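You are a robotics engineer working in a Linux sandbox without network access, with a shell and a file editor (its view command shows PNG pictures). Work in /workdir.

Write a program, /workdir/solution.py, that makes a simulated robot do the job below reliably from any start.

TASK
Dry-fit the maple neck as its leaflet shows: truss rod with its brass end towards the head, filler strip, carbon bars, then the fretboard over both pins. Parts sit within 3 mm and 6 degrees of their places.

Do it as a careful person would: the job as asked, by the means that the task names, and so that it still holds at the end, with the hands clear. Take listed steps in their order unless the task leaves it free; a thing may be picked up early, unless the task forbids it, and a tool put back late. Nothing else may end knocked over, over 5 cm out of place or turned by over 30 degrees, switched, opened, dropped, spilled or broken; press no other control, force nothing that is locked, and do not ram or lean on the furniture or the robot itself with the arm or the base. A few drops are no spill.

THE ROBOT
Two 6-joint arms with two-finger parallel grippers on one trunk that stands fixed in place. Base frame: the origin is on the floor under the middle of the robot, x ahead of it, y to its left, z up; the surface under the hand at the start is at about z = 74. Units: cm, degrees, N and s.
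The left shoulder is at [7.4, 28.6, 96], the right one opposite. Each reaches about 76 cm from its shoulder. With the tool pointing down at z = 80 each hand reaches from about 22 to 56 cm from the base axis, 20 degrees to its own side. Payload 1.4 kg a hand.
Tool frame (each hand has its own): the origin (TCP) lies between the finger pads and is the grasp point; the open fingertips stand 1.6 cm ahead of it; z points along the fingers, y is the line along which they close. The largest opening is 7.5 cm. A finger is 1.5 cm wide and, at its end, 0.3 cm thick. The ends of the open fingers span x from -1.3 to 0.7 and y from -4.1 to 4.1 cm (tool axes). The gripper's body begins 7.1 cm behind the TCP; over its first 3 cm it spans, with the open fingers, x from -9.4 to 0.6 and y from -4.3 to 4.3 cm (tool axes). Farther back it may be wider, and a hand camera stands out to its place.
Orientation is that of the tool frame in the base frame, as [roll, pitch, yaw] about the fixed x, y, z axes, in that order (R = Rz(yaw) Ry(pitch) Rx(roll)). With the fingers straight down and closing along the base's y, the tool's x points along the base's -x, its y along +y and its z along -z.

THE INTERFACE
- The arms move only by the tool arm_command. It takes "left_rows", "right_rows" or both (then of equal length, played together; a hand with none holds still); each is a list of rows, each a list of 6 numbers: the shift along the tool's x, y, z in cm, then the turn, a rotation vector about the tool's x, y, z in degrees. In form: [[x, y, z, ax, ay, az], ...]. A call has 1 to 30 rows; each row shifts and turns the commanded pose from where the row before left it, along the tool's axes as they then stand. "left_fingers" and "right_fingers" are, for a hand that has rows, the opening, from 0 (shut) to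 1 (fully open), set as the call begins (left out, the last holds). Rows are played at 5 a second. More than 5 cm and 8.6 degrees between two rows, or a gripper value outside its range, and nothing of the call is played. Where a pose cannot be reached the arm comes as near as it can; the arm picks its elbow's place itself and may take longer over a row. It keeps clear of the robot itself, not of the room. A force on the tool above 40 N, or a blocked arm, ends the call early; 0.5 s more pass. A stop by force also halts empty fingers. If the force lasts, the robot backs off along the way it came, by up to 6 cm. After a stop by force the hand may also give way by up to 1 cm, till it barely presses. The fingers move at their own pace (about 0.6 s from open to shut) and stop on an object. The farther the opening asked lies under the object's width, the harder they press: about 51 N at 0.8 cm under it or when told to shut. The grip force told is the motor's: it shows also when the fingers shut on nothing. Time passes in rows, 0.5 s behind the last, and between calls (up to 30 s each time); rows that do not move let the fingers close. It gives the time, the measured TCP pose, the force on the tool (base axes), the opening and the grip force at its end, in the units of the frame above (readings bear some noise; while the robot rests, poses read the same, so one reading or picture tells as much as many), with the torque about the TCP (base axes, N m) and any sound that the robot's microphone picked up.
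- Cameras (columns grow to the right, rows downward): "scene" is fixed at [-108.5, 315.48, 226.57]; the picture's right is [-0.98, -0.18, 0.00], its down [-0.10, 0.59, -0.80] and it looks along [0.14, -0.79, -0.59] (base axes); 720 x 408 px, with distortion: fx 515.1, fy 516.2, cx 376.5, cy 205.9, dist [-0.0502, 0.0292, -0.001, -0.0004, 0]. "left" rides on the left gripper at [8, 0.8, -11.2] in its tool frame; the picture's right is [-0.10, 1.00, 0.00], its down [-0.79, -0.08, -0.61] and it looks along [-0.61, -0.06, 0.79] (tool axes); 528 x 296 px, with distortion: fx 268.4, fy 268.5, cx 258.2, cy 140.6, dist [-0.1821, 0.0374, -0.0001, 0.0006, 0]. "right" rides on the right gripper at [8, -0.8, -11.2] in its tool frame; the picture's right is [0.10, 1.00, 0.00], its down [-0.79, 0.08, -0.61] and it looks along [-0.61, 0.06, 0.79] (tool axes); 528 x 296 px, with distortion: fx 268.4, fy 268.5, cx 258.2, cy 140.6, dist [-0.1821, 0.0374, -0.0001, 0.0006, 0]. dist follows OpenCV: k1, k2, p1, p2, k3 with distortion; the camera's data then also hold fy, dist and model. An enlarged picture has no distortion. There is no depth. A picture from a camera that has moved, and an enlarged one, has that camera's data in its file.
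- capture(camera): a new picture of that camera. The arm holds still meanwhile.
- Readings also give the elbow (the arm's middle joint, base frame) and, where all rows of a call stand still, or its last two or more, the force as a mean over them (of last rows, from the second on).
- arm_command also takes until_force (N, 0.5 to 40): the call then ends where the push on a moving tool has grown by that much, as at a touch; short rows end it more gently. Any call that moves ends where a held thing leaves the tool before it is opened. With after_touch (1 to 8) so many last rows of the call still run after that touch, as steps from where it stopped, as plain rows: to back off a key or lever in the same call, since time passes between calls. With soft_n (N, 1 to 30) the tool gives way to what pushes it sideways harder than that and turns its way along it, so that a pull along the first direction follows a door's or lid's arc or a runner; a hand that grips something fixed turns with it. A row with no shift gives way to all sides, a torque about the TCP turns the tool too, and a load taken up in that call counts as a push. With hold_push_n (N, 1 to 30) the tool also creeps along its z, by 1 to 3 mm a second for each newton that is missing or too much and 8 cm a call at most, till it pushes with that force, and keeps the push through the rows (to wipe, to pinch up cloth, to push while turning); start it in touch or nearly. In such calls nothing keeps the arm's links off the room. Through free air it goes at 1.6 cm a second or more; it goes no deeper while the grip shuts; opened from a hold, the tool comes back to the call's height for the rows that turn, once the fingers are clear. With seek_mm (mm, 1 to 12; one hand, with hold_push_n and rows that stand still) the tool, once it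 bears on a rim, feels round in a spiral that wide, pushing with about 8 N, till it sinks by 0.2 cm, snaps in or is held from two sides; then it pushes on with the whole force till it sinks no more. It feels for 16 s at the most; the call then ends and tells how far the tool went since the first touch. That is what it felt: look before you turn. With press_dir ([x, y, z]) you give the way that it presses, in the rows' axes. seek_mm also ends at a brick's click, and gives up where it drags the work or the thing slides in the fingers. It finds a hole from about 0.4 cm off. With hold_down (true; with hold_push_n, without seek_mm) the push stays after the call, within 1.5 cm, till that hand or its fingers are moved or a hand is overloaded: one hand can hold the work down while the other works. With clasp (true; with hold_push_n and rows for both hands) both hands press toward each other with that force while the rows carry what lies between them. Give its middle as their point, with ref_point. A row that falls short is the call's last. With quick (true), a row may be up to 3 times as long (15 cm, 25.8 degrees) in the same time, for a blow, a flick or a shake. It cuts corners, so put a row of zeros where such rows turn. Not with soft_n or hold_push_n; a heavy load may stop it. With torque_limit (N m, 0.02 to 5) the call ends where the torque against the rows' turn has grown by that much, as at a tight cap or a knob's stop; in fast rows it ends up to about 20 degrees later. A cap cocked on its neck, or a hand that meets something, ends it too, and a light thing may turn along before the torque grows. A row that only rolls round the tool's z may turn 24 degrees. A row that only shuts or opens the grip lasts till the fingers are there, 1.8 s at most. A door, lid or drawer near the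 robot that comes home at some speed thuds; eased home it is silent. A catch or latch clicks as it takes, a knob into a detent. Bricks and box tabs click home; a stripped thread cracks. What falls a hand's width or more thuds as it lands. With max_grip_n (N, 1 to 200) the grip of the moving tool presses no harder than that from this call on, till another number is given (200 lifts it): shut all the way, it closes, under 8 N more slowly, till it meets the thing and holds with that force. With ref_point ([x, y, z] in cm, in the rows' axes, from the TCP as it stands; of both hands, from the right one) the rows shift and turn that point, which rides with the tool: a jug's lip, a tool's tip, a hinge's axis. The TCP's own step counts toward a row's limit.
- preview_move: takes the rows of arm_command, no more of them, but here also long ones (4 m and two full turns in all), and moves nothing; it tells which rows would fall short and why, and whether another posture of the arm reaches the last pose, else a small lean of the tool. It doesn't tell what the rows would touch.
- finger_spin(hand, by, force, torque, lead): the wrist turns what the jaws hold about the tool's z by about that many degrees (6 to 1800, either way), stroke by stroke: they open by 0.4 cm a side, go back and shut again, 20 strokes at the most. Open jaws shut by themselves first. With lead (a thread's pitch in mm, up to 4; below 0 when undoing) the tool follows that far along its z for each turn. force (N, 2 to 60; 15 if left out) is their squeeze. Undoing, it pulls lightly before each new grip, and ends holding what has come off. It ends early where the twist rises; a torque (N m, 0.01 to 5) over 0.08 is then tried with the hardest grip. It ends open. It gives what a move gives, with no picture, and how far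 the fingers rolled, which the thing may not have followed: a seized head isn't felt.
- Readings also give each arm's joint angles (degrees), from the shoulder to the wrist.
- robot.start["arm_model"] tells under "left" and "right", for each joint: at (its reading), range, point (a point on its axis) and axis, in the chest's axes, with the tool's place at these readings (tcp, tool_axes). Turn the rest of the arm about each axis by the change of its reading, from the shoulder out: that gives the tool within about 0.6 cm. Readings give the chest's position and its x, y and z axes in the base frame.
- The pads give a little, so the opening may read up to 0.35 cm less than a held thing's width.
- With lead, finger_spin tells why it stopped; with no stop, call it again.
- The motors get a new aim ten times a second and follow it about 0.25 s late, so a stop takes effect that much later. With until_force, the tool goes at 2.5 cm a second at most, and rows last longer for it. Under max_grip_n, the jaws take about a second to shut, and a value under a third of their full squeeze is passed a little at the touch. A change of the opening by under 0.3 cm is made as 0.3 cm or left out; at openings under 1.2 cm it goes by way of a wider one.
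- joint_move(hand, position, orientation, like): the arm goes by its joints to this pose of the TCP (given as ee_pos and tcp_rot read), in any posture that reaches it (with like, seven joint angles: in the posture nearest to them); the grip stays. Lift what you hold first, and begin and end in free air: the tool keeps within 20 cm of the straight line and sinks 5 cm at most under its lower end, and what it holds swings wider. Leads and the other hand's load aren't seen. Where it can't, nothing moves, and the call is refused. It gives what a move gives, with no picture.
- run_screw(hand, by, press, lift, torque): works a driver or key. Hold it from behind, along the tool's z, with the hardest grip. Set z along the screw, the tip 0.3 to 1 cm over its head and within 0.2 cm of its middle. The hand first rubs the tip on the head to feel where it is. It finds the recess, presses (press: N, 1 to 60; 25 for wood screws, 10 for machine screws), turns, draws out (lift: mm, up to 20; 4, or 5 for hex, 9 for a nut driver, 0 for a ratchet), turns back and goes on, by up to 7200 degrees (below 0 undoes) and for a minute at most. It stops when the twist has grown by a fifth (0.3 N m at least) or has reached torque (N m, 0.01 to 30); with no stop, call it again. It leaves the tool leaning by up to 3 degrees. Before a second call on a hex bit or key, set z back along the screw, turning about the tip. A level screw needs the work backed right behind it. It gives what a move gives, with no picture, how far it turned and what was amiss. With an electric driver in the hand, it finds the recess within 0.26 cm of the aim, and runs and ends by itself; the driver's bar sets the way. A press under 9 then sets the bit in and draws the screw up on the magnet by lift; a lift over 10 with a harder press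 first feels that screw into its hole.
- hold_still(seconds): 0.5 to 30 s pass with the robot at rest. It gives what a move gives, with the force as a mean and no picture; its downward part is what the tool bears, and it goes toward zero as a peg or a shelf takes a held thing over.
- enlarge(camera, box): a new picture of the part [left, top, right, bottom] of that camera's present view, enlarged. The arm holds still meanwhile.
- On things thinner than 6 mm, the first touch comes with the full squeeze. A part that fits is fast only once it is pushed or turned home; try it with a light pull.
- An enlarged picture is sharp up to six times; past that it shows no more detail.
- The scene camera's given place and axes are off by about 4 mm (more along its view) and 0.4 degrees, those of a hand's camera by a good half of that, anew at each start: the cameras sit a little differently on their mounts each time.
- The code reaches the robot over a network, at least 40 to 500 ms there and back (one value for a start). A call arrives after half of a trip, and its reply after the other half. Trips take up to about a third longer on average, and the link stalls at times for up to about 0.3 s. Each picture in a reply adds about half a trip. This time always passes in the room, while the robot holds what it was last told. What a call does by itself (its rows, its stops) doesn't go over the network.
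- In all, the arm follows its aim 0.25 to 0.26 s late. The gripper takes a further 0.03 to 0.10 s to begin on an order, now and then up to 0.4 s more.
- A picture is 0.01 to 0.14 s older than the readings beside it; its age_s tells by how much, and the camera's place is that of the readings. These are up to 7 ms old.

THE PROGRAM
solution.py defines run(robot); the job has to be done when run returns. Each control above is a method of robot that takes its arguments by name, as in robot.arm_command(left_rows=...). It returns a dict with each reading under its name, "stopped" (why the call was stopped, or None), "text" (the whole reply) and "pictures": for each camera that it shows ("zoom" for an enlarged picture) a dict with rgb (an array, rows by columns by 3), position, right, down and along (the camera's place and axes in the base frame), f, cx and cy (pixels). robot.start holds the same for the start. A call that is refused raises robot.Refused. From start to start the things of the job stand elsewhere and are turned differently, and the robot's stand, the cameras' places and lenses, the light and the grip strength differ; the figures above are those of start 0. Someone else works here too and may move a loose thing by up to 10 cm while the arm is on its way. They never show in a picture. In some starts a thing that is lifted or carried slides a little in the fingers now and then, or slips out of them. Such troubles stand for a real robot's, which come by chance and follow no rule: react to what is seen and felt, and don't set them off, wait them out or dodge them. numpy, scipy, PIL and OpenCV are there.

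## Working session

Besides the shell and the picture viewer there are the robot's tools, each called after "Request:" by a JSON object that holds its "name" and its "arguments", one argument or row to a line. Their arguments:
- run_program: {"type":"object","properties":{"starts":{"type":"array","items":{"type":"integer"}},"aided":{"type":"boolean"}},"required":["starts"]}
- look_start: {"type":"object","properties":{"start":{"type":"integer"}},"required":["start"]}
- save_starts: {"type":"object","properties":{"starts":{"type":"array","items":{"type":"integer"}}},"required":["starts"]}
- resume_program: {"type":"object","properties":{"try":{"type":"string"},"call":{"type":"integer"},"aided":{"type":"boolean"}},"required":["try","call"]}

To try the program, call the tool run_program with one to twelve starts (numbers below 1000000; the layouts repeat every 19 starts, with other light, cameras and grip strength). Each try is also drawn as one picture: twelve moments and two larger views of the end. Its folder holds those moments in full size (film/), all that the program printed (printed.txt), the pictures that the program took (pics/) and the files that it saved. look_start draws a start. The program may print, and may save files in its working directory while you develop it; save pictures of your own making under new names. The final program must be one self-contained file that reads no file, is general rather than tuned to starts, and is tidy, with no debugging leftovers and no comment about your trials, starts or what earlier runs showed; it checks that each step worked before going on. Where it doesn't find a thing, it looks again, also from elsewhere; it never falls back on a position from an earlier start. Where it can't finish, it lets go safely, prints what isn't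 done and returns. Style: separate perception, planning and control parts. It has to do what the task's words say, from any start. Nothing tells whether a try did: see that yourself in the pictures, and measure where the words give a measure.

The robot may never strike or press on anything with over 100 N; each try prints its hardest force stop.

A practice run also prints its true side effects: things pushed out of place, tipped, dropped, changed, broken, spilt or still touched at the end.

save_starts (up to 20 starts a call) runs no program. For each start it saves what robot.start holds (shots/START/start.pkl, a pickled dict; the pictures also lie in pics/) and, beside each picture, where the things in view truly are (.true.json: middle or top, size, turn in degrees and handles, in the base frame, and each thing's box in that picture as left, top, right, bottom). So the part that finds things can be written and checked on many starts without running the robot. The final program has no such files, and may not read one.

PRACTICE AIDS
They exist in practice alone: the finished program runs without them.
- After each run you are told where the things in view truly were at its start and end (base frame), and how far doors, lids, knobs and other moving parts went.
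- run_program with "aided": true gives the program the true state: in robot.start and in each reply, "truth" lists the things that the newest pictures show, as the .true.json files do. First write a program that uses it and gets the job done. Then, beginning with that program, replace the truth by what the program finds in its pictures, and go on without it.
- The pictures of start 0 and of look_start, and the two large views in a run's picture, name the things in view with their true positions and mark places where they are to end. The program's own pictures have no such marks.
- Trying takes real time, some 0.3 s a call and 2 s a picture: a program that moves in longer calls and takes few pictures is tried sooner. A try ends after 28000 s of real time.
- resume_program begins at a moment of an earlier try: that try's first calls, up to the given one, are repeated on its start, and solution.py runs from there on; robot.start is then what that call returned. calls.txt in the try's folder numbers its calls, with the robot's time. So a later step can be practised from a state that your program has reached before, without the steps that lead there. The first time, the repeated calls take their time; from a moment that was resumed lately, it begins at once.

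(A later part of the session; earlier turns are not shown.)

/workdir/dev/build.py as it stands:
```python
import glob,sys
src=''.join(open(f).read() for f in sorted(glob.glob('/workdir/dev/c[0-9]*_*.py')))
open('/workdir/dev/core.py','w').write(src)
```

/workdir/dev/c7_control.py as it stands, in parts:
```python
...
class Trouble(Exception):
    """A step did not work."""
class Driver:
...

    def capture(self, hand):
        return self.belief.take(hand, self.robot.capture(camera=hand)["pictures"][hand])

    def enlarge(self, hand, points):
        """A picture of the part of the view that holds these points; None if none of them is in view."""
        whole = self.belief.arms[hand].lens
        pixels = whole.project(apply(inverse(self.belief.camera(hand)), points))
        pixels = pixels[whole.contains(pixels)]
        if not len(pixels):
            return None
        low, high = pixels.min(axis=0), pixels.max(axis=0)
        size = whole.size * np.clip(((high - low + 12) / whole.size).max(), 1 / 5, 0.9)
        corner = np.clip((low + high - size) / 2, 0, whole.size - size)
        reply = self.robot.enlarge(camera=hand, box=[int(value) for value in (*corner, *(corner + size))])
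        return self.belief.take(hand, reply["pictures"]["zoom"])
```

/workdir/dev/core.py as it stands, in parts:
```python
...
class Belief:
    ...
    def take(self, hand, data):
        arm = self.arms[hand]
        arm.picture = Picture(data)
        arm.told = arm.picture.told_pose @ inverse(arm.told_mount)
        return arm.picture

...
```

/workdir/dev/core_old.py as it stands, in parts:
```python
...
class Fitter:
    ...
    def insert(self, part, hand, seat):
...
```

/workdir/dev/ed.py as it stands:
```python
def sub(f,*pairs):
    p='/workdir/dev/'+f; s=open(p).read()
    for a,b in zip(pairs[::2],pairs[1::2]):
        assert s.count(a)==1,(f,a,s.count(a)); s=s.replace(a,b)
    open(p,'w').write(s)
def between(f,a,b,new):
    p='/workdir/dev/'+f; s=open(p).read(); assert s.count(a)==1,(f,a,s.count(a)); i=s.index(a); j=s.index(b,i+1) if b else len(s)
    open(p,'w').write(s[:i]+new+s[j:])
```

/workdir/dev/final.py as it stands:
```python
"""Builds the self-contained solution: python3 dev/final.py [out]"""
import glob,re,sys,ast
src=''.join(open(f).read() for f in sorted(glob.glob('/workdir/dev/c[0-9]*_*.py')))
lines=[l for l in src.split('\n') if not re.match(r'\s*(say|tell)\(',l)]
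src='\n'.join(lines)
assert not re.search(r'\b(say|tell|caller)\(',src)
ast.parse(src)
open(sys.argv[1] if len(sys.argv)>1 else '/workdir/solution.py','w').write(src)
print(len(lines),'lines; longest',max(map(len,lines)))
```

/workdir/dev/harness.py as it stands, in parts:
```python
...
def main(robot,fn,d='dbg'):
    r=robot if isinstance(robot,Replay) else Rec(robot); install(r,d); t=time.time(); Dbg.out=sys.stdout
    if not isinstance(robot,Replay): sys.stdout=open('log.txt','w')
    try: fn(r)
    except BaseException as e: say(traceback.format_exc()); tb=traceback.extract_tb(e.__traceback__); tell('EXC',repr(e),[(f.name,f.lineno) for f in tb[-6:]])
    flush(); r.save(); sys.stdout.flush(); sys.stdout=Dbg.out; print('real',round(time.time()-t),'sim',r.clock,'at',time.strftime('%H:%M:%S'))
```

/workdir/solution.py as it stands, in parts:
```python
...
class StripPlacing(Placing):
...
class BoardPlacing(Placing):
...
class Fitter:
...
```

```bash
cd /workdir/dev; PYTHONPATH=.:$PYTHONPATH python3 - <<'E'
from ed import *
sub('c7_control.py',
'''    def capture(self, hand):
        return self.belief.take(hand, self.robot.capture(camera=hand)["pictures"][hand])
''','''    def shoot(self, control, hand, name, **options):
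        try:
            return self.belief.take(hand, control(camera=hand, **options)["pictures"][name])
        except self.robot.Refused as refusal:
            raise Trouble(f"a picture of the {hand} camera was refused: {refusal}") from refusal

    def capture(self, hand):
        return self.shoot(self.robot.capture, hand, hand)
''',
'''        reply = self.robot.enlarge(camera=hand, box=[int(value) for value in (*corner, *(corner + size))])
        return self.belief.take(hand, reply["pictures"]["zoom"])
''','''        return self.shoot(self.robot.enlarge, hand, "zoom", box=[int(value) for value in (*corner, *(corner + size))])
''')
E
cd ..; python3 dev/build.py; cat dev/sol_stub.py dev/sol_nudge.py; cat dev/harness.py
```

```text
import sys; sys.path.insert(0,'/workdir/dev')
from harness import *
def job(robot):
    Fitter(robot).run()
def run(robot): main(robot,job)
if __name__=='__main__': main(Replay(sys.argv[1]+'/rec.pkl'),job,'/workdir/v/dbg')
import sys; sys.path.insert(0,'/workdir/dev')
from harness import *
def job(robot):
    F=Fitter(robot); del F.parts[3:]; F.ATTEMPTS=3
    butt,insp=StripPlacing.butt,StripPlacing.inspect
    def slip(self):
        self.driver.fingers(self.hand,1.6); self.driver.lift(self.hand,4); self.driver.fingers(self.hand,0); raise Trouble('forced slip')
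    def inspect(self):
        v=insp(self); N=self.belief.pose(self.neck)
        tell('   true',[(t['name'][-3:],t['centre'],t['tilt']) for t in robot.last.get('truth',[]) if t['centre'][2]>76.1 and t['name'] in('truss rod','mahogany filler strip','carbon bar')]); return v
    StripPlacing.butt,StripPlacing.inspect=slip,inspect
    try: F.run()
    finally: StripPlacing.butt,StripPlacing.inspect=butt,insp
def run(robot): main(robot,job)
if __name__=='__main__': main(Replay(sys.argv[1]+'/rec.pkl'),job,'/workdir/v/dbg')
import pickle,time,os,sys,traceback
import numpy as np, cv2
import core
from core import *
from dbg import *
np.set_printoptions(suppress=True,linewidth=170,precision=2)
class Rec:
    def __init__(s,robot): s.r=robot; s.start=robot.start; s.Refused=robot.Refused; s.log=[]; s.clock=0
    def __getattr__(s,n):
        def f(**k):
            r=getattr(s.r,n)(**k); s.clock=r.get('clock',s.clock); e=dict(r)
            if 'pictures' in e: e['pictures']={c:{**p,'rgb':cv2.imencode('.png',np.asarray(p['rgb']))[1]} for c,p in e['pictures'].items()}
            s.log.append((n,k,e)); s.last=r
            if r.get('sound') or (n=='arm_command' and any(w in r['text'] for w in('sound','short','thud'))): print('   TEXT',[l for l in r['text'].split('\n') if any(w in l for w in('sound','short','thud'))])
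            return r
        return f
    def save(s): pickle.dump((dict(s.start),s.log),open('rec.pkl','wb'))
def load(path):
    st,log=pickle.load(open(path,'rb'))
    for n,k,e in log:
        for p in e.get('pictures',{}).values(): p['rgb']=cv2.imdecode(p['rgb'],1)
    return st,log
class Replay:
    def __init__(s,path): s.start,s.log=load(path); s.i=0; s.Refused=ValueError; s.clock=0
    def __getattr__(s,n):
        def f(**k):
            if s.i>=len(s.log): raise SystemExit('replay over')
            m,kk,e=s.log[s.i]; s.i+=1
            if m!=n: raise SystemExit(f'replay diverged at {s.i}: {m} vs {n}')
            s.clock=e.get('clock',s.clock); s.last=e; return e
        return f
    def save(s): pass
class Dbg: n=0; cur=None; robot=None; dir='dbg'
def flush():
    c=Dbg.cur
    if c: cv2.imwrite(f'{Dbg.dir}/{c["n"]:03d}.jpg',overlay(c['p'],c['S'],1,c['t'])); print('   pic',c['t']+c['x'])
    Dbg.cur=None
def say(*a): flush(); print('[%5.1f]'%Dbg.robot.clock,*a,flush=True)
def tell(*a): say(*a); print('[%5.1f]'%Dbg.robot.clock,*a,file=Dbg.out)
def caller():
    f=sys._getframe(2); n=[]
    while f and f.f_code.co_name not in('run','fit'): n.append(f.f_code.co_name); f=f.f_back
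    return '/'.join(x for x in n[::-1] if x!='steer')
def install(robot,d='dbg'):
    Dbg.robot=robot; Dbg.dir=d; os.makedirs(d,exist_ok=True); core.say=say; core.tell=tell; core.caller=caller
    take,match,absorb,follow=Belief.take,Belief.match,Belief.absorb,Driver.follow
    def t(s,h,data):
        flush(); p=take(s,h,data); Dbg.n+=1; Dbg.cur=dict(n=Dbg.n,p=p,S=[],t=f'{Dbg.n} {h[0]} z{p.focal[0]/268:.1f}',x=''); return p
    def m(s,h,b,*a,**k):
        r=match(s,h,b,*a,**k); c=Dbg.cur
        if c and r is not None and r.picture is c['p'] and len(c['S'])<8: c['S'].append(r); c['t']+=f' {b.kind[:4]} {r.count}/{r.quality:.2f}'+(f'/{r.end_quality:.2f}' if r.end_quality>=0 and b.kind!='neck' else '')
        return r
    def ab(s,h,b,sm):
        T0=s.relative(h,b)[0]; tool=inverse(T0)@inverse(s.mount(h)); absorb(s,h,b,sm); d=inverse(T0)@s.relative(h,b)[0]
        q=np.zeros(3) if b.holder else tool[:3,3]; e=apply(d,q)-q; w=np.degrees(turn_of(d))
        if Dbg.cur and (abs(e).max()>.12 or abs(w).max()>.35): Dbg.cur['x']+=f' |{b.name.split()[-1][:4]} {e} {w}'
    def fo(s,h,P,speed,*a,**k):
        flush(); q0=s.belief.joints(h)
        try: return follow(s,h,P,speed,*a,**k)
        finally:
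            A=s.belief.arms[h]; q=s.belief.joints(h); e=A.chain.forward(q)[:3,3]-A.chain.forward(np.array(P[-1]))[:3,3]
            if hasattr(robot,'last'): print(f'   go {h[0]} {robot.clock:.0f}s #{len(robot.log)}',A.told[:3,3].round(1),'dq',np.degrees(P[-1]-q0).round(1),'eq',np.degrees(q-P[-1]).round(1),'e',e,'F',robot.last.get(h+'_ft_force'),'gap',A.gap)
    Belief.take,Belief.match,Belief.absorb,Driver.follow=t,m,ab,fo
def main(robot,fn,d='dbg'):
    r=robot if isinstance(robot,Replay) else Rec(robot); install(r,d); t=time.time(); Dbg.out=sys.stdout
    if not isinstance(robot,Replay): sys.stdout=open('log.txt','w')
    try: fn(r)
    except BaseException as e: say(traceback.format_exc()); tb=traceback.extract_tb(e.__traceback__); tell('EXC',repr(e),[(f.name,f.lineno) for f in tb[-6:]])
    flush(); r.save(); sys.stdout.flush(); sys.stdout=Dbg.out; print('real',round(time.time()-t),'sim',r.clock,'at',time.strftime('%H:%M:%S'))
```

```bash
cd /workdir; cat > dev/sol_giveup.py <<'E'
import sys; sys.path.insert(0,'/workdir/dev')
from harness import *
def job(robot):
    F=Fitter(robot); F.ATTEMPTS=1
    if robot.start['truth'] and robot.start['left_ee_pos'][0]*100%2>=1: del F.parts[:4]
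    a,b=StripPlacing.enter,BoardPlacing.first_pin
    StripPlacing.enter=BoardPlacing.first_pin=lambda *a:False
    try: F.run()
    finally: StripPlacing.enter,BoardPlacing.first_pin=a,b
def run(robot): main(robot,job)
E
cp dev/sol_giveup.py solution.py
```

```text
(no output)
```

Request:
{"name": "run_program", "arguments": {
  "starts": [0,1,2,3],
  "aided": true
}}

```text
start 0: the program ran to its end; ended at 78 s after 68 calls; force stops 0; side effects: none; picture: runs/034_start0/film.png
truly, at the start (base frame, cm): truss rod middle [30.7, -10.5, 75.7], turned -96.0 degrees; mahogany filler strip middle [24.7, -9.8, 75.5], turned -96.0 degrees; carbon bar middle [27.7, -10.3, 75.7], turned -96.0 degrees; carbon bar middle [33.6, -11.7, 75.7], turned -96.0 degrees; slotted fretboard middle [56.1, 0.8, 75.5], turned -87.0 degrees; strip rest middle [29.2, -10.0, 74.7], turned -96.0 degrees; tuner bushing middle [26.5, 35.5, 75.6], turned -5.0 degrees; fretboard rest middle [56.1, 0.8, 74.6], turned -87.0 degrees; tuner bushing middle [26.5, 38.7, 75.6], turned -22.0 degrees; tuner bushing middle [26.5, 41.9, 75.6], turned -39.0 degrees; bushing block middle [26.5, 43.5, 74.8], turned -90.0 degrees; slotted bone nut middle [31.8, 43.5, 74.5], turned -86.0 degrees
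truly, at the end (base frame, cm): truss rod middle [44.7, -1.2, 77.9], turned -90.0 degrees; mahogany filler strip middle [24.7, -9.9, 75.5], turned -96.0 degrees; carbon bar middle [27.7, -10.3, 75.7], turned -96.0 degrees; carbon bar middle [33.6, -11.7, 75.7], turned -96.0 degrees; slotted fretboard middle [56.1, 0.8, 75.5], turned -87.0 degrees; bushing block middle [26.5, 43.5, 74.8], turned -90.0 degrees; strip rest middle [29.2, -10.0, 74.7], turned -96.0 degrees; gold tuner middle [28.6, 64.4, 76.0], turned -95.0 degrees; fretboard rest middle [56.1, 0.8, 74.6], turned -87.0 degrees
[ 48.0] retry rod
[ 52.8] retry rod
[ 57.8] retry rod
[ 60.2] TROUBLE the truss rod did not go into its channel
real 107 sim 78.3 at 07:10:49

start 1: the program ran to its end; ended at 121 s after 79 calls; force stops 0; side effects: none; picture: runs/034_start1/film.png
truly, at the start (base frame, cm): truss rod middle [31.2, -19.8, 75.7], turned -137.0 degrees; mahogany filler strip middle [27.1, -15.4, 75.5], turned -137.0 degrees; carbon bar middle [29.1, -17.7, 75.7], turned -137.0 degrees; carbon bar middle [32.6, -22.6, 75.7], turned -137.0 degrees; slotted fretboard middle [44.4, -41.7, 75.5], turned -135.0 degrees; fretboard rest middle [44.4, -41.7, 74.6], turned -135.0 degrees; strip rest middle [30.4, -18.5, 74.7], turned -137.0 degrees; neck leaflet middle [57.5, -50.6, 87.3], turned -134.0 degrees; tuner bushing middle [50.9, 6.4, 75.6], turned -50.0 degrees; tuner bushing middle [53.2, 8.6, 75.6], turned -67.0 degrees; tuner bushing middle [55.4, 10.9, 75.6], turned -84.0 degrees; bushing block middle [56.6, 12.0, 74.8], turned -135.0 degrees; tuner bushing middle [57.7, 13.2, 75.6], turned -101.0 degrees; slotted bone nut middle [60.3, 8.3, 74.5], turned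 -131.0 degrees; tuner bushing middle [60.0, 15.4, 75.6], turned -118.0 degrees
truly, at the end (base frame, cm): truss rod middle [31.2, -19.8, 75.7], turned -137.0 degrees; mahogany filler strip middle [27.1, -15.4, 75.5], turned -137.0 degrees; carbon bar middle [29.1, -17.7, 75.7], turned -137.0 degrees; carbon bar middle [32.6, -22.6, 75.7], turned -137.0 degrees; slotted fretboard middle [38.8, -31.7, 78.2], turned -135.0 degrees; strip rest middle [30.4, -18.5, 74.7], turned -137.0 degrees; fretboard rest middle [44.4, -41.7, 74.6], turned -135.0 degrees; tuner bushing middle [50.9, 6.4, 75.6], turned -50.0 degrees; tuner bushing middle [53.2, 8.6, 75.6], turned -67.0 degrees; tuner bushing middle [55.4, 10.9, 75.6], turned -84.0 degrees; neck leaflet middle [57.5, -50.6, 87.3], turned -134.0 degrees; tuner bushing middle [57.7, 13.2, 75.6], turned -101.0 degrees; bushing block middle [56.6, 12.0, 74.8], turned -135.0 degrees; tuner bushing middle [60.0, 15.4, 75.6], turned -118.0 degrees; tuner bushing middle [62.2, 17.7, 75.6], turned -135.0 degrees
[ 77.7] retry board
[ 84.2] retry board
[ 90.8] retry board
[ 97.2] retry board
[100.2] TROUBLE the fretboard did not go over its pins
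real 158 sim 120.5 at 07:11:40

start 2: the program ran to its end; ended at 81 s after 63 calls; force stops 0; side effects: none; picture: runs/034_start2/film.png
truly, at the start (base frame, cm): truss rod middle [35.5, -12.4, 75.7], turned -91.0 degrees; mahogany filler strip middle [29.5, -12.2, 75.5], turned -91.0 degrees; carbon bar middle [32.5, -12.4, 75.7], turned -91.0 degrees; carbon bar middle [38.5, -13.2, 75.7], turned -91.0 degrees; slotted fretboard middle [59.7, -13.9, 75.5], turned -92.0 degrees; strip rest middle [34.0, -12.0, 74.7], turned -91.0 degrees; tuner bushing middle [31.5, 25.5, 75.6], turned -5.0 degrees; tuner bushing middle [31.5, 28.7, 75.6], turned -22.0 degrees; tuner bushing middle [31.5, 31.9, 75.6], turned -39.0 degrees; bushing block middle [31.5, 33.5, 74.8], turned -90.0 degrees; fretboard rest middle [59.7, -13.9, 74.6], turned -92.0 degrees; tuner bushing middle [31.5, 35.1, 75.6], turned -56.0 degrees; slotted bone nut middle [36.8, 33.5, 74.5], turned -86.0 degrees; tuner bushing middle [31.5, 38.3, 75.6], turned -73.0 degrees
truly, at the end (base frame, cm): truss rod middle [49.8, -11.2, 77.9], turned -90.0 degrees; mahogany filler strip middle [29.5, -12.3, 75.5], turned -91.0 degrees; carbon bar middle [32.5, -12.4, 75.7], turned -91.0 degrees; carbon bar middle [38.5, -13.2, 75.7], turned -91.0 degrees; slotted fretboard middle [59.7, -13.9, 75.5], turned -92.0 degrees; bushing block middle [31.5, 33.5, 74.8], turned -90.0 degrees; strip rest middle [34.0, -12.0, 74.7], turned -91.0 degrees; gold tuner middle [33.6, 48.5, 76.0], turned -90.0 degrees; gold tuner middle [33.6, 54.4, 76.0], turned -95.0 degrees; gold tuner middle [33.7, 59.8, 76.0], turned -78.0 degrees; fretboard rest middle [59.7, -13.9, 74.6],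 turned -92.0 degrees; gold tuner middle [33.6, 65.8, 76.0], turned -87.0 degrees
[ 47.0] retry rod
[ 52.7] retry rod
[ 58.4] retry rod
[ 61.1] TROUBLE the truss rod did not go into its channel
real 107 sim 80.8 at 07:10:49

start 3: the program ran to its end; ended at 112 s after 94 calls; force stops 0; side effects: none; picture: runs/034_start3/film.png
truly, at the start (base frame, cm): truss rod middle [34.9, -8.9, 75.7], turned -95.0 degrees; mahogany filler strip middle [29.0, -8.3, 75.5], turned -95.0 degrees; carbon bar middle [32.0, -8.7, 75.7], turned -95.0 degrees; carbon bar middle [37.8, -10.1, 75.7], turned -95.0 degrees; slotted fretboard middle [59.4, -8.1, 75.5], turned -90.0 degrees; strip rest middle [33.5, -8.4, 74.7], turned -95.0 degrees; tuner bushing middle [31.5, 30.5, 75.6], turned -5.0 degrees; tuner bushing middle [31.5, 33.7, 75.6], turned -22.0 degrees; tuner bushing middle [31.5, 36.9, 75.6], turned -39.0 degrees; fretboard rest middle [59.4, -8.1, 74.6], turned -90.0 degrees; bushing block middle [31.5, 38.5, 74.8], turned -90.0 degrees; tuner bushing middle [31.5, 40.1, 75.6], turned -56.0 degrees; slotted bone nut middle [36.8, 38.5, 74.5], turned -86.0 degrees; tuner bushing middle [31.5, 43.3, 75.6], turned -73.0 degrees
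truly, at the end (base frame, cm): truss rod middle [34.9, -8.9, 75.7], turned -95.0 degrees; mahogany filler strip middle [29.0, -8.3, 75.5], turned -95.0 degrees; carbon bar middle [32.0, -8.7, 75.7], turned -95.0 degrees; carbon bar middle [37.8, -10.1, 75.7], turned -95.0 degrees; slotted fretboard middle [50.0, -5.1, 78.0], turned -90.0 degrees; bushing block middle [31.5, 38.5, 74.8], turned -90.0 degrees; strip rest middle [33.5, -8.4, 74.7], turned -95.0 degrees; fretboard rest middle [59.3, -8.1, 74.6], turned -90.0 degrees
[ 77.1] retry board
[ 82.1] retry board
[ 86.9] retry board
[ 91.6] retry board
[ 93.8] TROUBLE the fretboard did not go over its pins
real 151 sim 111.9 at 07:11:33
```

```bash
cd /workdir; grep -h "Not fitted" runs/034_start*/log.txt; python3 dev/final.py; python3 -m py_compile solution.py && echo ok; grep -n -i -E "open\(|pickle|truth|debug|import |print\(|start [0-9]|trial" solution.py; cp solution.py dev/final_v1.txt
```

```text
Not fitted: truss rod, filler strip, first carbon bar, second carbon bar, fretboard (the truss rod did not go into its channel).
Not fitted: fretboard (the fretboard did not go over its pins).
Not fitted: truss rod, filler strip, first carbon bar, second carbon bar, fretboard (the truss rod did not go into its channel).
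Not fitted: fretboard (the fretboard did not go over its pins).
2184 lines; longest 138
ok
1:import contextlib
2:import itertools
4:import cv2
5:import numpy as np
6:from scipy.spatial import ConvexHull
7:from scipy.spatial.transform import Rotation
2178:            print(f"Not fitted: {', '.join(part.name for part in remaining)} ({trouble}).")
```

Request:
{"name": "run_program", "arguments": {
  "starts": [200,201,202,203,204,205,206,207,208,209]
}}

```text
start 200: the program ran to its end; ended at 517 s after 347 calls; force stops 0; side effects: none; picture: runs/035_start200/film.png
truly, at the start (base frame, cm): truss rod middle [31.8, -23.1, 75.7], turned -95.0 degrees; mahogany filler strip middle [25.8, -22.5, 75.5], turned -95.0 degrees; carbon bar middle [28.8, -22.9, 75.7], turned -95.0 degrees; carbon bar middle [34.7, -24.1, 75.7], turned -95.0 degrees; slotted fretboard middle [56.1, -12.9, 75.5], turned -88.0 degrees; tuner bushing middle [26.5, 20.5, 75.6], turned -5.0 degrees; strip rest middle [30.3, -22.6, 74.7], turned -95.0 degrees; tuner bushing middle [26.5, 23.7, 75.6], turned -22.0 degrees; tuner bushing middle [26.5, 26.9, 75.6], turned -39.0 degrees; bushing block middle [26.5, 28.5, 74.8], turned -90.0 degrees; slotted bone nut middle [31.8, 28.5, 74.5], turned -86.0 degrees; tuner bushing middle [26.5, 30.1, 75.6], turned -56.0 degrees; fretboard rest middle [56.1, -12.9, 74.6], turned -88.0 degrees; tuner bushing middle [26.5, 33.3, 75.6], turned -73.0 degrees
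truly, at the end (base frame, cm): slotted fretboard middle [44.0, -15.0, 77.7], turned -90.0 degrees; bushing block middle [26.5, 28.5, 74.8], turned -90.0 degrees; strip rest middle [30.2, -22.6, 74.7], turned -94.0 degrees; neck rest middle [54.0, 47.6, 75.0], turned -90.0 degrees; fretted mahogany neck middle [54.0, 48.4, 77.3], turned -90.0 degrees; fretboard rest middle [56.2, -12.9, 74.6], turned -88.0 degrees

start 201: the program ran to its end; ended at 354 s after 326 calls; force stops 0; side effects: none; picture: runs/035_start201/film.png
truly, at the start (base frame, cm): truss rod middle [35.1, 2.3, 75.7], turned -91.0 degrees; mahogany filler strip middle [29.1, 2.4, 75.5], turned -91.0 degrees; carbon bar middle [32.1, 2.3, 75.7], turned -91.0 degrees; carbon bar middle [38.1, 1.4, 75.7], turned -91.0 degrees; slotted fretboard middle [60.6, -7.2, 75.5], turned -88.0 degrees; strip rest middle [33.6, 2.7, 74.7], turned -91.0 degrees; tuner bushing middle [31.5, 35.5, 75.6], turned -5.0 degrees; tuner bushing middle [31.5, 38.7, 75.6], turned -22.0 degrees; tuner bushing middle [31.5, 41.9, 75.6], turned -39.0 degrees; bushing block middle [31.5, 43.5, 74.8], turned -90.0 degrees; tuner bushing middle [31.5, 45.1, 75.6], turned -56.0 degrees; slotted bone nut middle [36.8, 43.5, 74.5], turned -86.0 degrees; tuner bushing middle [31.5, 48.3, 75.6], turned -73.0 degrees; tuner bushing middle [31.5, 51.5, 75.6], turned -90.0 degrees; fretboard rest middle [60.6, -7.2, 74.6], turned -88.0 degrees
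truly, at the end (base frame, cm): truss rod middle [49.0, -1.1, 76.3], turned -90.0 degrees; slotted fretboard middle [49.0, 0.0, 77.7], turned -90.0 degrees; bushing block middle [31.5, 43.5, 74.8], turned -90.0 degrees; strip rest middle [33.3, 2.7, 74.7], turned -91.0 degrees; fretboard rest middle [60.6, -7.2, 74.6], turned -88.0 degrees

start 202: the program ran to its end; ended at 408 s after 316 calls; force stops 0; side effects: none; picture: runs/035_start202/film.png
truly, at the start (base frame, cm): truss rod middle [30.3, -17.3, 75.7], turned -91.0 degrees; mahogany filler strip middle [24.3, -17.1, 75.5], turned -91.0 degrees; carbon bar middle [27.3, -17.3, 75.7], turned -91.0 degrees; carbon bar middle [33.3, -18.2, 75.7], turned -91.0 degrees; slotted fretboard middle [55.8, -10.9, 75.5], turned -89.0 degrees; strip rest middle [28.8, -16.9, 74.7], turned -91.0 degrees; tuner bushing middle [26.5, 25.5, 75.6], turned -5.0 degrees; tuner bushing middle [26.5, 28.7, 75.6], turned -22.0 degrees; fretboard rest middle [55.8, -10.9, 74.6], turned -89.0 degrees; tuner bushing middle [26.5, 31.9, 75.6], turned -39.0 degrees; bushing block middle [26.5, 33.5, 74.8], turned -90.0 degrees; slotted bone nut middle [31.8, 33.5, 74.5], turned -86.0 degrees; tuner bushing middle [26.5, 35.1, 75.6], turned -56.0 degrees
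truly, at the end (base frame, cm): slotted fretboard middle [44.0, -10.0, 77.7], turned -90.0 degrees; bushing block middle [26.5, 33.5, 74.8], turned -90.0 degrees; strip rest middle [28.7, -16.9, 74.7], turned -91.0 degrees; gold tuner middle [28.6, 48.5, 76.0], turned -90.0 degrees; gold tuner middle [28.6, 54.4, 76.0], turned -95.0 degrees; gold tuner middle [28.7, 59.8, 76.0], turned -78.0 degrees; fretboard rest middle [55.8, -10.9, 74.6], turned -89.0 degrees; neck rest middle [54.0, 52.6, 75.0], turned -90.0 degrees; fretted mahogany neck middle [54.0, 53.4, 77.3], turned -90.0 degrees; gold tuner middle [28.6, 65.8, 76.0], turned -87.0 degrees

start 203: the program ran to its end; ended at 424 s after 410 calls; force stops 0; side effects: none; picture: runs/035_start203/film.png
truly, at the start (base frame, cm): truss rod middle [36.8, 0.3, 75.7], turned -89.0 degrees; mahogany filler strip middle [30.8, 0.3, 75.5], turned -89.0 degrees; carbon bar middle [33.8, 0.2, 75.7], turned -89.0 degrees; carbon bar middle [39.9, -0.6, 75.7], turned -89.0 degrees; slotted fretboard middle [61.4, -9.4, 75.5], turned -92.0 degrees; strip rest middle [35.3, 0.6, 74.7], turned -89.0 degrees; tuner bushing middle [31.5, 30.5, 75.6], turned -5.0 degrees; tuner bushing middle [31.5, 33.7, 75.6], turned -22.0 degrees; tuner bushing middle [31.5, 36.9, 75.6], turned -39.0 degrees; bushing block middle [31.5, 38.5, 74.8], turned -90.0 degrees; tuner bushing middle [31.5, 40.1, 75.6], turned -56.0 degrees; slotted bone nut middle [36.8, 38.5, 74.5], turned -86.0 degrees; tuner bushing middle [31.5, 43.3, 75.6], turned -73.0 degrees; fretboard rest middle [61.4, -9.4, 74.6], turned -92.0 degrees; tuner bushing middle [31.5, 46.5, 75.6], turned -90.0 degrees
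truly, at the end (base frame, cm): truss rod middle [49.0, -6.1, 76.3], turned -90.0 degrees; slotted fretboard middle [49.0, -5.1, 77.7], turned -90.0 degrees; bushing block middle [31.5, 38.5, 74.8], turned -90.0 degrees; gold tuner middle [33.6, 53.5, 76.0], turned -90.0 degrees; strip rest middle [35.3, 0.5, 74.7], turned -89.0 degrees; gold tuner middle [33.6, 59.4, 76.0], turned -95.0 degrees; gold tuner middle [33.7, 64.8, 76.0], turned -78.0 degrees; fretboard rest middle [61.4, -9.4, 74.6], turned -92.0 degrees

start 204: the program ran to its end; ended at 380 s after 312 calls; force stops 0; side effects: none; picture: runs/035_start204/film.png
truly, at the start (base frame, cm): truss rod middle [30.5, -7.9, 75.7], turned -97.0 degrees; mahogany filler strip middle [24.6, -7.1, 75.5], turned -97.0 degrees; carbon bar middle [27.6, -7.6, 75.7], turned -97.0 degrees; carbon bar middle [33.4, -9.2, 75.7], turned -97.0 degrees; slotted fretboard middle [56.1, -4.4, 75.5], turned -90.0 degrees; strip rest middle [29.1, -7.4, 74.7], turned -97.0 degrees; tuner bushing middle [26.5, 30.5, 75.6], turned -5.0 degrees; tuner bushing middle [26.5, 33.7, 75.6], turned -22.0 degrees; fretboard rest middle [56.1, -4.4, 74.6], turned -90.0 degrees; tuner bushing middle [26.5, 36.9, 75.6], turned -39.0 degrees; bushing block middle [26.5, 38.5, 74.8], turned -90.0 degrees; slotted bone nut middle [31.8, 38.5, 74.5], turned -86.0 degrees; tuner bushing middle [26.5, 40.1, 75.6], turned -56.0 degrees; neck leaflet middle [72.3, -11.2, 87.3], turned -92.0 degrees
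truly, at the end (base frame, cm): slotted fretboard middle [44.0, -5.1, 77.7], turned -90.0 degrees; bushing block middle [26.5, 38.5, 74.8], turned -90.0 degrees; strip rest middle [29.2, -7.4, 74.7], turned -97.0 degrees; fretboard rest middle [56.1, -4.4, 74.6], turned -89.0 degrees

start 205: the program ran to its end; ended at 491 s after 348 calls; force stops 0; side effects: none; picture: runs/035_start205/film.png
truly, at the start (base frame, cm): truss rod middle [31.9, -14.9, 75.7], turned -86.0 degrees; mahogany filler strip middle [25.9, -15.3, 75.5], turned -86.0 degrees; carbon bar middle [28.9, -15.2, 75.7], turned -86.0 degrees; carbon bar middle [34.9, -15.6, 75.7], turned -86.0 degrees; slotted fretboard middle [54.6, -18.1, 75.5], turned -88.0 degrees; strip rest middle [30.4, -14.7, 74.7], turned -86.0 degrees; tuner bushing middle [26.5, 25.5, 75.6], turned -5.0 degrees; tuner bushing middle [26.5, 28.7, 75.6], turned -22.0 degrees; tuner bushing middle [26.5, 31.9, 75.6], turned -39.0 degrees; fretboard rest middle [54.6, -18.1, 74.6], turned -88.0 degrees; bushing block middle [26.5, 33.5, 74.8], turned -90.0 degrees; slotted bone nut middle [31.8, 33.5, 74.5], turned -86.0 degrees; tuner bushing middle [26.5, 35.1, 75.6], turned -56.0 degrees
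truly, at the end (base frame, cm): slotted fretboard middle [44.0, -10.0, 77.7], turned -90.0 degrees; bushing block middle [26.5, 33.5, 74.8], turned -90.0 degrees; strip rest middle [29.9, -14.7, 74.7], turned -86.0 degrees; fretboard rest middle [54.6, -18.1, 74.6], turned -88.0 degrees; neck rest middle [54.0, 52.7, 75.0], turned -90.0 degrees; fretted mahogany neck middle [54.0, 53.5, 77.3], turned -90.0 degrees

start 206: the program ran to its end; ended at 428 s after 369 calls; force stops 0; side effects: none; picture: runs/035_start206/film.png
truly, at the start (base frame, cm): truss rod middle [36.8, -11.9, 75.7], turned -93.0 degrees; mahogany filler strip middle [30.8, -11.5, 75.5], turned -93.0 degrees; carbon bar middle [33.8, -11.8, 75.7], turned -93.0 degrees; carbon bar middle [39.8, -13.0, 75.7], turned -93.0 degrees; slotted fretboard middle [60.1, -13.4, 75.5], turned -92.0 degrees; strip rest middle [35.3, -11.5, 74.7], turned -93.0 degrees; tuner bushing middle [31.5, 30.5, 75.6], turned -5.0 degrees; tuner bushing middle [31.5, 33.7, 75.6], turned -22.0 degrees; tuner bushing middle [31.5, 36.9, 75.6], turned -39.0 degrees; fretboard rest middle [60.1, -13.4, 74.6], turned -92.0 degrees; bushing block middle [31.5, 38.5, 74.8], turned -90.0 degrees; tuner bushing middle [31.5, 40.1, 75.6], turned -56.0 degrees; slotted bone nut middle [36.8, 38.5, 74.5], turned -86.0 degrees
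truly, at the end (base frame, cm): truss rod middle [49.0, -6.1, 76.3], turned -90.0 degrees; slotted fretboard middle [49.0, -5.0, 77.7], turned -90.0 degrees; bushing block middle [31.5, 38.5, 74.8], turned -90.0 degrees; strip rest middle [34.8, -11.5, 74.7], turned -93.0 degrees; fretboard rest middle [60.0, -13.4, 74.6], turned -92.0 degrees

start 207: the program ran to its end; ended at 490 s after 417 calls; force stops 0; side effects: none; picture: runs/035_start207/film.png
truly, at the start (base frame, cm): truss rod middle [41.5, -9.5, 75.7], turned -88.0 degrees; mahogany filler strip middle [35.5, -9.6, 75.5], turned -88.0 degrees; carbon bar middle [38.5, -9.6, 75.7], turned -88.0 degrees; carbon bar middle [44.5, -10.2, 75.7], turned -88.0 degrees; slotted fretboard middle [64.7, -0.4, 75.5], turned -90.0 degrees; strip rest middle [40.0, -9.2, 74.7], turned -88.0 degrees; tuner bushing middle [36.5, 35.5, 75.6], turned -5.0 degrees; tuner bushing middle [36.5, 38.7, 75.6], turned -22.0 degrees; tuner bushing middle [36.5, 41.9, 75.6], turned -39.0 degrees; fretboard rest middle [64.7, -0.4, 74.6], turned -90.0 degrees
truly, at the end (base frame, cm): slotted fretboard middle [54.0, 0.0, 77.7], turned -90.0 degrees; bushing block middle [36.5, 43.5, 74.8], turned -90.0 degrees; strip rest middle [39.6, -9.2, 74.7], turned -88.0 degrees

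start 208: the program ran to its end; ended at 506 s after 435 calls; force stops 0; side effects: none; picture: runs/035_start208/film.png
truly, at the start (base frame, cm): truss rod middle [39.9, -10.4, 75.7], turned -86.0 degrees; mahogany filler strip middle [33.9, -10.8, 75.5], turned -86.0 degrees; carbon bar middle [36.9, -10.7, 75.7], turned -86.0 degrees; carbon bar middle [42.9, -11.0, 75.7], turned -86.0 degrees; slotted fretboard middle [65.9, -14.7, 75.5], turned -87.0 degrees; strip rest middle [38.3, -10.1, 74.7], turned -86.0 degrees; tuner bushing middle [36.5, 25.5, 75.6], turned -5.0 degrees; tuner bushing middle [36.5, 28.7, 75.6], turned -22.0 degrees; tuner bushing middle [36.5, 31.9, 75.6], turned -39.0 degrees; bushing block middle [36.5, 33.5, 74.8], turned -90.0 degrees; tuner bushing middle [36.5, 35.1, 75.6], turned -56.0 degrees; slotted bone nut middle [41.8, 33.5, 74.5], turned -86.0 degrees; tuner bushing middle [36.5, 38.3, 75.6], turned -73.0 degrees; fretboard rest middle [65.9, -14.7, 74.6], turned -87.0 degrees; tuner bushing middle [36.5, 41.5, 75.6], turned -90.0 degrees
truly, at the end (base frame, cm): slotted fretboard middle [54.0, -10.0, 77.7], turned -90.0 degrees; tuner bushing middle [36.5, 25.5, 75.6], turned -5.0 degrees; bushing block middle [36.5, 33.5, 74.8], turned -90.0 degrees; slotted bone nut middle [41.8, 33.5, 74.5], turned -86.0 degrees; strip rest middle [37.6, -10.2, 74.7], turned -86.0 degrees

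start 209: the program ran to its end; ended at 412 s after 307 calls; force stops 0; side effects: none; picture: runs/035_start209/film.png
truly, at the start (base frame, cm): truss rod middle [30.7, -10.5, 75.7], turned -96.0 degrees; mahogany filler strip middle [24.7, -9.8, 75.5], turned -96.0 degrees; carbon bar middle [27.7, -10.3, 75.7], turned -96.0 degrees; carbon bar middle [33.6, -11.7, 75.7], turned -96.0 degrees; slotted fretboard middle [56.1, 0.8, 75.5], turned -87.0 degrees; strip rest middle [29.2, -10.0, 74.7], turned -96.0 degrees; fretboard rest middle [56.1, 0.8, 74.6], turned -87.0 degrees; slotted bone nut middle [31.8, 43.5, 74.5], turned -86.0 degrees; bushing block middle [26.5, 43.5, 74.8], turned -90.0 degrees; neck leaflet middle [72.6, -6.2, 87.3], turned -90.0 degrees
truly, at the end (base frame, cm): slotted fretboard middle [44.0, -0.1, 77.7], turned -90.0 degrees; bushing block middle [26.5, 43.5, 74.8], turned -90.0 degrees; strip rest middle [29.1, -10.0, 74.7], turned -96.0 degrees; fretboard rest middle [56.1, 0.7, 74.6], turned -87.0 degrees
```

```bash
cd /workdir; ls runs/035_start200 runs/035_start200/film; ls runs/035_start200/pics | wc -l; ls runs/035_start200/pics | tail -8; head -5 runs/035_start200/calls.txt | cut -c1-250; for s in 200 201 202 203 204 205 206 207 208 209; do echo $s "printed: $(cat runs/035_start$s/printed.txt | head -3)"; done
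```

```text
runs/035_start200:
calls.txt
film
film.png
pics
printed.txt
solution.py

runs/035_start200/film:
00_0s.png
01_27s.png
02_52s.png
03_84s.png
04_111s.png
05_146s.png
06_175s.png
07_226s.png
08_281s.png
09_351s.png
10_437s.png
11_517s.png
426
382_right.json
382_right.png
383_zoom.json
383_zoom.png
385_right.json
385_right.png
386_zoom.json
386_zoom.png
1 2.5 s arm_command
2 2.9 s enlarge
3 3.3 s capture
4 6.9 s arm_command
5 7.2 s enlarge
200 printed: 
201 printed: 
202 printed: 
203 printed: 
204 printed: 
205 printed: 
206 printed: 
207 printed: 
208 printed: 
209 printed: 
```

View /workdir/runs/035_start200/film.png

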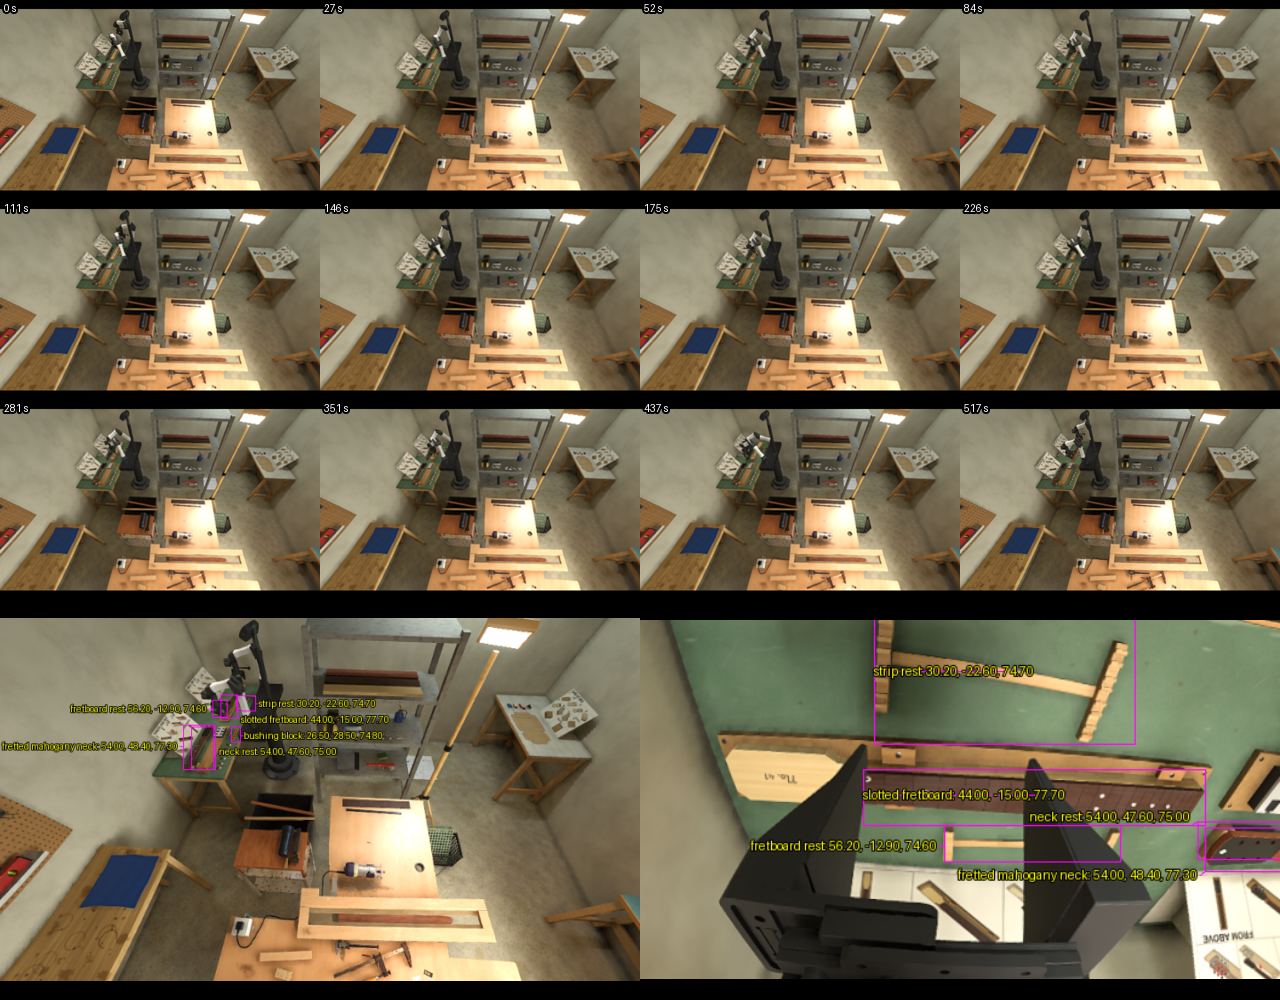

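```bash
cd /workdir; cat > dev/seq.py <<'E'
import sys,re,glob
for d in sorted(glob.glob(f'/workdir/runs/{sys.argv[1]}_start*')):
    L=[l.split() for l in open(d+'/calls.txt') if l[0].isdigit()]
    s=''.join({'arm_command':'a','capture':'c','enlarge':'e','joint_move':'J'}.get(l[3],'?') for l in L)
    print(d.split('/')[-1],len(s),[m.end() for m in re.finditer('aaaaca?cea?ce',s)]); 
    if len(sys.argv)>2: print(s)
E
python3 dev/seq.py 035 v; ls runs/035_start200/pics | grep png | head -30; tail -3 runs/035_start200/calls.txt
```

```text
035_start200 347 [75, 137, 194, 281, 345]
aecaeceeacaceeeeaacceaeaeaeaecceaacceaeeaeeaeeaeeaeeaeeaeeaeeaeeaaaacaceaceacaceeeeaaacceaeaeaeaeaecceaaacceaeeaeeaeeaeeaeeaeeaaaacaceaceacaceeeeaaacceaeaeaeaecceaaacceaeeaeeaeeaeeaeeaaaacaceaceacaceeeeaaacceaeaeaeaecceaacceaeeaeeaeeaeeaeeaeeaeeaeeaeeaeeaeeaaeeaeeaeeaeeaaaacaceaceacaceeeeaaacceaeaeaeaeaeaeaecceaaacceaaeeaeeaaeeaeeaeeaaaacceaceaa
035_start201 326 [64, 131, 189, 247, 324]
aecaeceeacaceeeeaaacceaeaeaeaecceaacceaeeaeeaeeaeeaeeaaaacaceaceacaceeeeaacceaeaeaeaecceaacceaeeaeeaeeaeeaeeaeeaeeaeeaeeaaaacaceaceacaceeeeaacceaeaeaeaecceaacceaeeaeeaeeaeeaeeaeeaaaacaceaceacaceeeeaacceaeaeaeaecceaacceaeeaeeaeeaeeaeeaeeaaaacaceaceacaceeeeaacceaeaeacceacceaaaacceaeaeaeaecceaaacceaaeeaeeaaeeaaeeaeeaaaacceaceaa
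035_start202 316 [63, 132, 189, 245, 314]
aecaeceeacaceeeeaacceaeaeaeaecceaacceaeeaeeaeeaeeaeeaaaacaceaceacaceeeeaaacceaeaeaeaecceaaacceaeeaeeaeeaeeaeeaeeaeeaeeaeeaaaacaceaceacaceeeeaaacceaeaeaeaecceaaacceaeeaeeaeeaeeaeeaaaacaceaceacaceeeeaaacceaeaeaeaecceaacceaeeaeeaeeaeeaeeaaaacaceaceacaceeeeaaacceaeaeaeaeaecceaaacceaaeeaeeaeeaaeeaeeaeeaeeaeeaaaacceaceaa
035_start203 410 [79, 205, 263, 319, 408]
aecaeceeacaceeeeaaacceaeaeaeaecceaacceaeeaeeaeeaeeaeeaeeaeeaeeaeeaeeaaaacaceaceacaceeeeaaacceaeaeaeaeaeaecceaacceaeeaeeaeeaeeaeeaeeaeeaeeaeeaeeaeeaeeaeeaeeaeeaeeaeeaeeaeeaeeaeeaeeaeeaeeaeeaeeaeeaaaacaceaceacaceeeeaaacceaeaeaeaeaecceaacceaeeaeeaeeaeeaeeaaaacaceaceacaceeeeaaacceaeaeaeaecceaacceaeeaeeaeeaeeaeeaaaacaceaceacaceeeeaacceaeaeacceacceacceaaaacceaeaeaeaeaeaeaecceaacceaaeeaeeaeeaaeeaaeeaeeaaaacceaceaa
035_start204 312 [67, 131, 196, 255, 310]
aecaeceeacaceeeeaaacceaeaeaeaecceaacceaeeaeeaeeaeeaeeaeeaaaacaceaceacaceeeeaacceaeaeaeaecceaacceaeeaeeaeeaeeaeeaeeaeeaeeaaaacaceaceacaceeeeaaacceaeaeaeaeaecceaaacceaeeaeeaeeaeeaeeaeeaeeaaaacaceaceacaceeeeaaacceaeaeaeaecceaacceaeeaeeaeeaeeaeeaeeaaaacaceaceacaceeeeaaacceaeaeaeaecceaaacceaaeeaeeaaeeaeeaaaacceaceaa
035_start205 348 [89, 170, 227, 289, 346]
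aecaeceeacaceeeeaacceaeaeaeaeaecceaacceaeeaeeaeeaeeaeeaeeaeeaeeaeeaeeaeeaeeaeeaaaacaceaceacaceeeeaaacceaeaeaeaecceaaacceaeeaeeaeeaeeaeeaeeaeeaeeaeeaeeaeeaeeaeeaaaacaceaceacaceeeeaaacceaeaeaeaecceaaacceaeeaeeaeeaeeaeeaaaacaceaceacaceeeeaaacceaeaeaeaeaecceaaacceaeeaeeaeeaeeaeeaeeaaaacaceaceacaceeeeaacceaeaeaeaecceaaacceaaeeaeeaeeaaeeaeeaaaacceaceaa
035_start206 369 [116, 174, 226, 284, 367]
aecaeceeacaceeeeaacceaeaeaeaeaJaaaaacaccceeeeeeeeaaacccceeecceaeaeaeaecceaacceaeeaeeaeeaeeaeeaeeaeeaeeaeeaaaacaceaceacaceeeeaaacceaeaeaeaeaecceaacceaeeaeeaeeaeeaeeaaaacaceaceacaceeeeaacceaeaeaeaecceaacceaeeaeeaeeaeeaaaacaceaceacaceeeeaacceaeaeaeaecceaacceaeeaeeaeeaeeaeeaeeaaaacaceaceacaceeeeaacceaeaeacceacceacceaaaacceaeaeaeaecceaaacceaaeeaeeaeeaeeaaeeaeeaaaacceaceaa
035_start207 417 [66, 143, 202, 261, 313, 359, 415]
aecaeceeacaceeeeaacceaeaeaeaecceaacceaeeaeeaeeaeeaeeaeeaaaacaceaceacaceeeeaaacceaeaeaeaecceaacceaeeaeeaeeaeeaeeaeeaeeaeeaeeaeeaeeaeeaaaacaceaceacaceeeeaaacceaeaeaeaecceaacceaeeaeeaeeaeeaeeaeeaaaacaceaceacaceeeeaaacceaeaeaeaecceaacceaeeaeeaeeaeeaeeaeeaaaacaceaceacaceeeeaacceaeaeaeaecceaaacceaeeaeeaeeaeeaaaacceaceaacceaeaeaeaecceaacceaeeaeeaeeaeeaeeaaaacceaceaacceaeaeaeaeaecceaacceaaeeaeeaeeaeeaeeaaeeaeeaaaacceaceaa
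035_start208 435 [75, 163, 225, 289, 364, 433]
aecaecaceeacaceeeeaaacceaeaeaeaecceaacceaeeaeeaeeaeeaeeaeeaeeaeeaaaacaceaceacaceeeaaacceaeaeaeaecceaacceaeeaeeaeeaeeaeeaeeaeeaeeaeeaeeaeeaeeaeeaeeaeeaeeaaaacaceaceacaceeeeaaacceaeaeaeaecceaacceaeeaeeaeeaeeaeeaeeaeeaaaacaceaceacaceeeeaaacceaeaeaeaeaecceaacceaeeaeeaeeaeeaeeaeeaeeaaaacaceaceacaceeeeaacceaeaeacceacceaaaacceaeaeaeaeaeaecceaaacceaeeaeeaeeaeeaaaacceaceaacceaeaeaeaeaeaecceaacceaaeecceeeaeeaeeaeeaeeaeeaeeaaeeaeeaaaacceaceaa
035_start209 307 [63, 123, 185, 240, 305]
aecaeceeacaceeeeaacceaeaeaeaecceaacceaeeaeeaeeaeeaeeaaaacaceaceacaceeeeaaacceaeaeaeaecceaaacceaeeaeeaeeaeeaeeaeeaaaacaceaceacaceeeeaaacceaeaeaeaecceaacceaeeaeeaeeaeeaeeaeeaeeaaaacaceaceacaceeeeaacceaeaeaeaecceaacceaeeaeeaeeaeeaeeaaaacaceaceacaceeeeaacceaeaeaeaeaecceaaacceaaeeaeeaeeaeeaaeeaeeaeeaaaacceaceaa
000_left.png
000_right.png
000_scene.png
002_zoom.png
003_left.png
006_zoom.png
007_right.png
008_zoom.png
009_zoom.png
012_left.png
015_right.png
016_zoom.png
017_zoom.png
018_zoom.png
019_zoom.png
024_left.png
025_right.png
026_zoom.png
028_zoom.png
031_zoom.png
033_zoom.png
036_zoom.png
037_left.png
038_right.png
039_zoom.png
043_left.png
044_right.png
045_zoom.png
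047_zoom.png
048_zoom.png
345 510.5 s enlarge
346 513.9 s arm_command
347 516.5 s arm_command
```

```bash
cd /workdir; cat > dev/ends.py <<'E'
import sys,re,glob,cv2,numpy as np
rows=[]
for d in sorted(glob.glob(f'/workdir/runs/{sys.argv[1]}_start*'))[int(sys.argv[2]):int(sys.argv[3])]:
    L=[l.split() for l in open(d+'/calls.txt') if l[0].isdigit()]
    s=''.join({'arm_command':'a','capture':'c','enlarge':'e','joint_move':'J'}.get(l[3],'?') for l in L)
    P=[p for p in sorted(glob.glob(d+'/pics/*.png')) if '/000_' not in p]
    idx=[i for i,c in enumerate(s) if c in 'ce']; assert len(P)==len(idx),(len(P),len(idx)); pic=dict(zip(idx,P))
    M=[m for m in re.finditer('aaaaca?cea?ce',s)]
    ims=[]
    for m in (M[0],M[3]):
        for i in range(m.start(),m.end()):
            if s[i]=='e':
                im=cv2.resize(cv2.imread(pic[i]),(480,270),interpolation=cv2.INTER_AREA); cv2.putText(im,f'{d[-3:]} #{i+1}',(4,18),0,.6,(0,255,255),2); ims.append(im)
    rows.append(np.hstack(ims))
cv2.imwrite('/workdir/v/'+sys.argv[4],np.vstack(rows))
E
python3 dev/ends.py 035 0 5 e1.png; python3 dev/ends.py 035 5 10 e2.png
```

```text
(no output)
```

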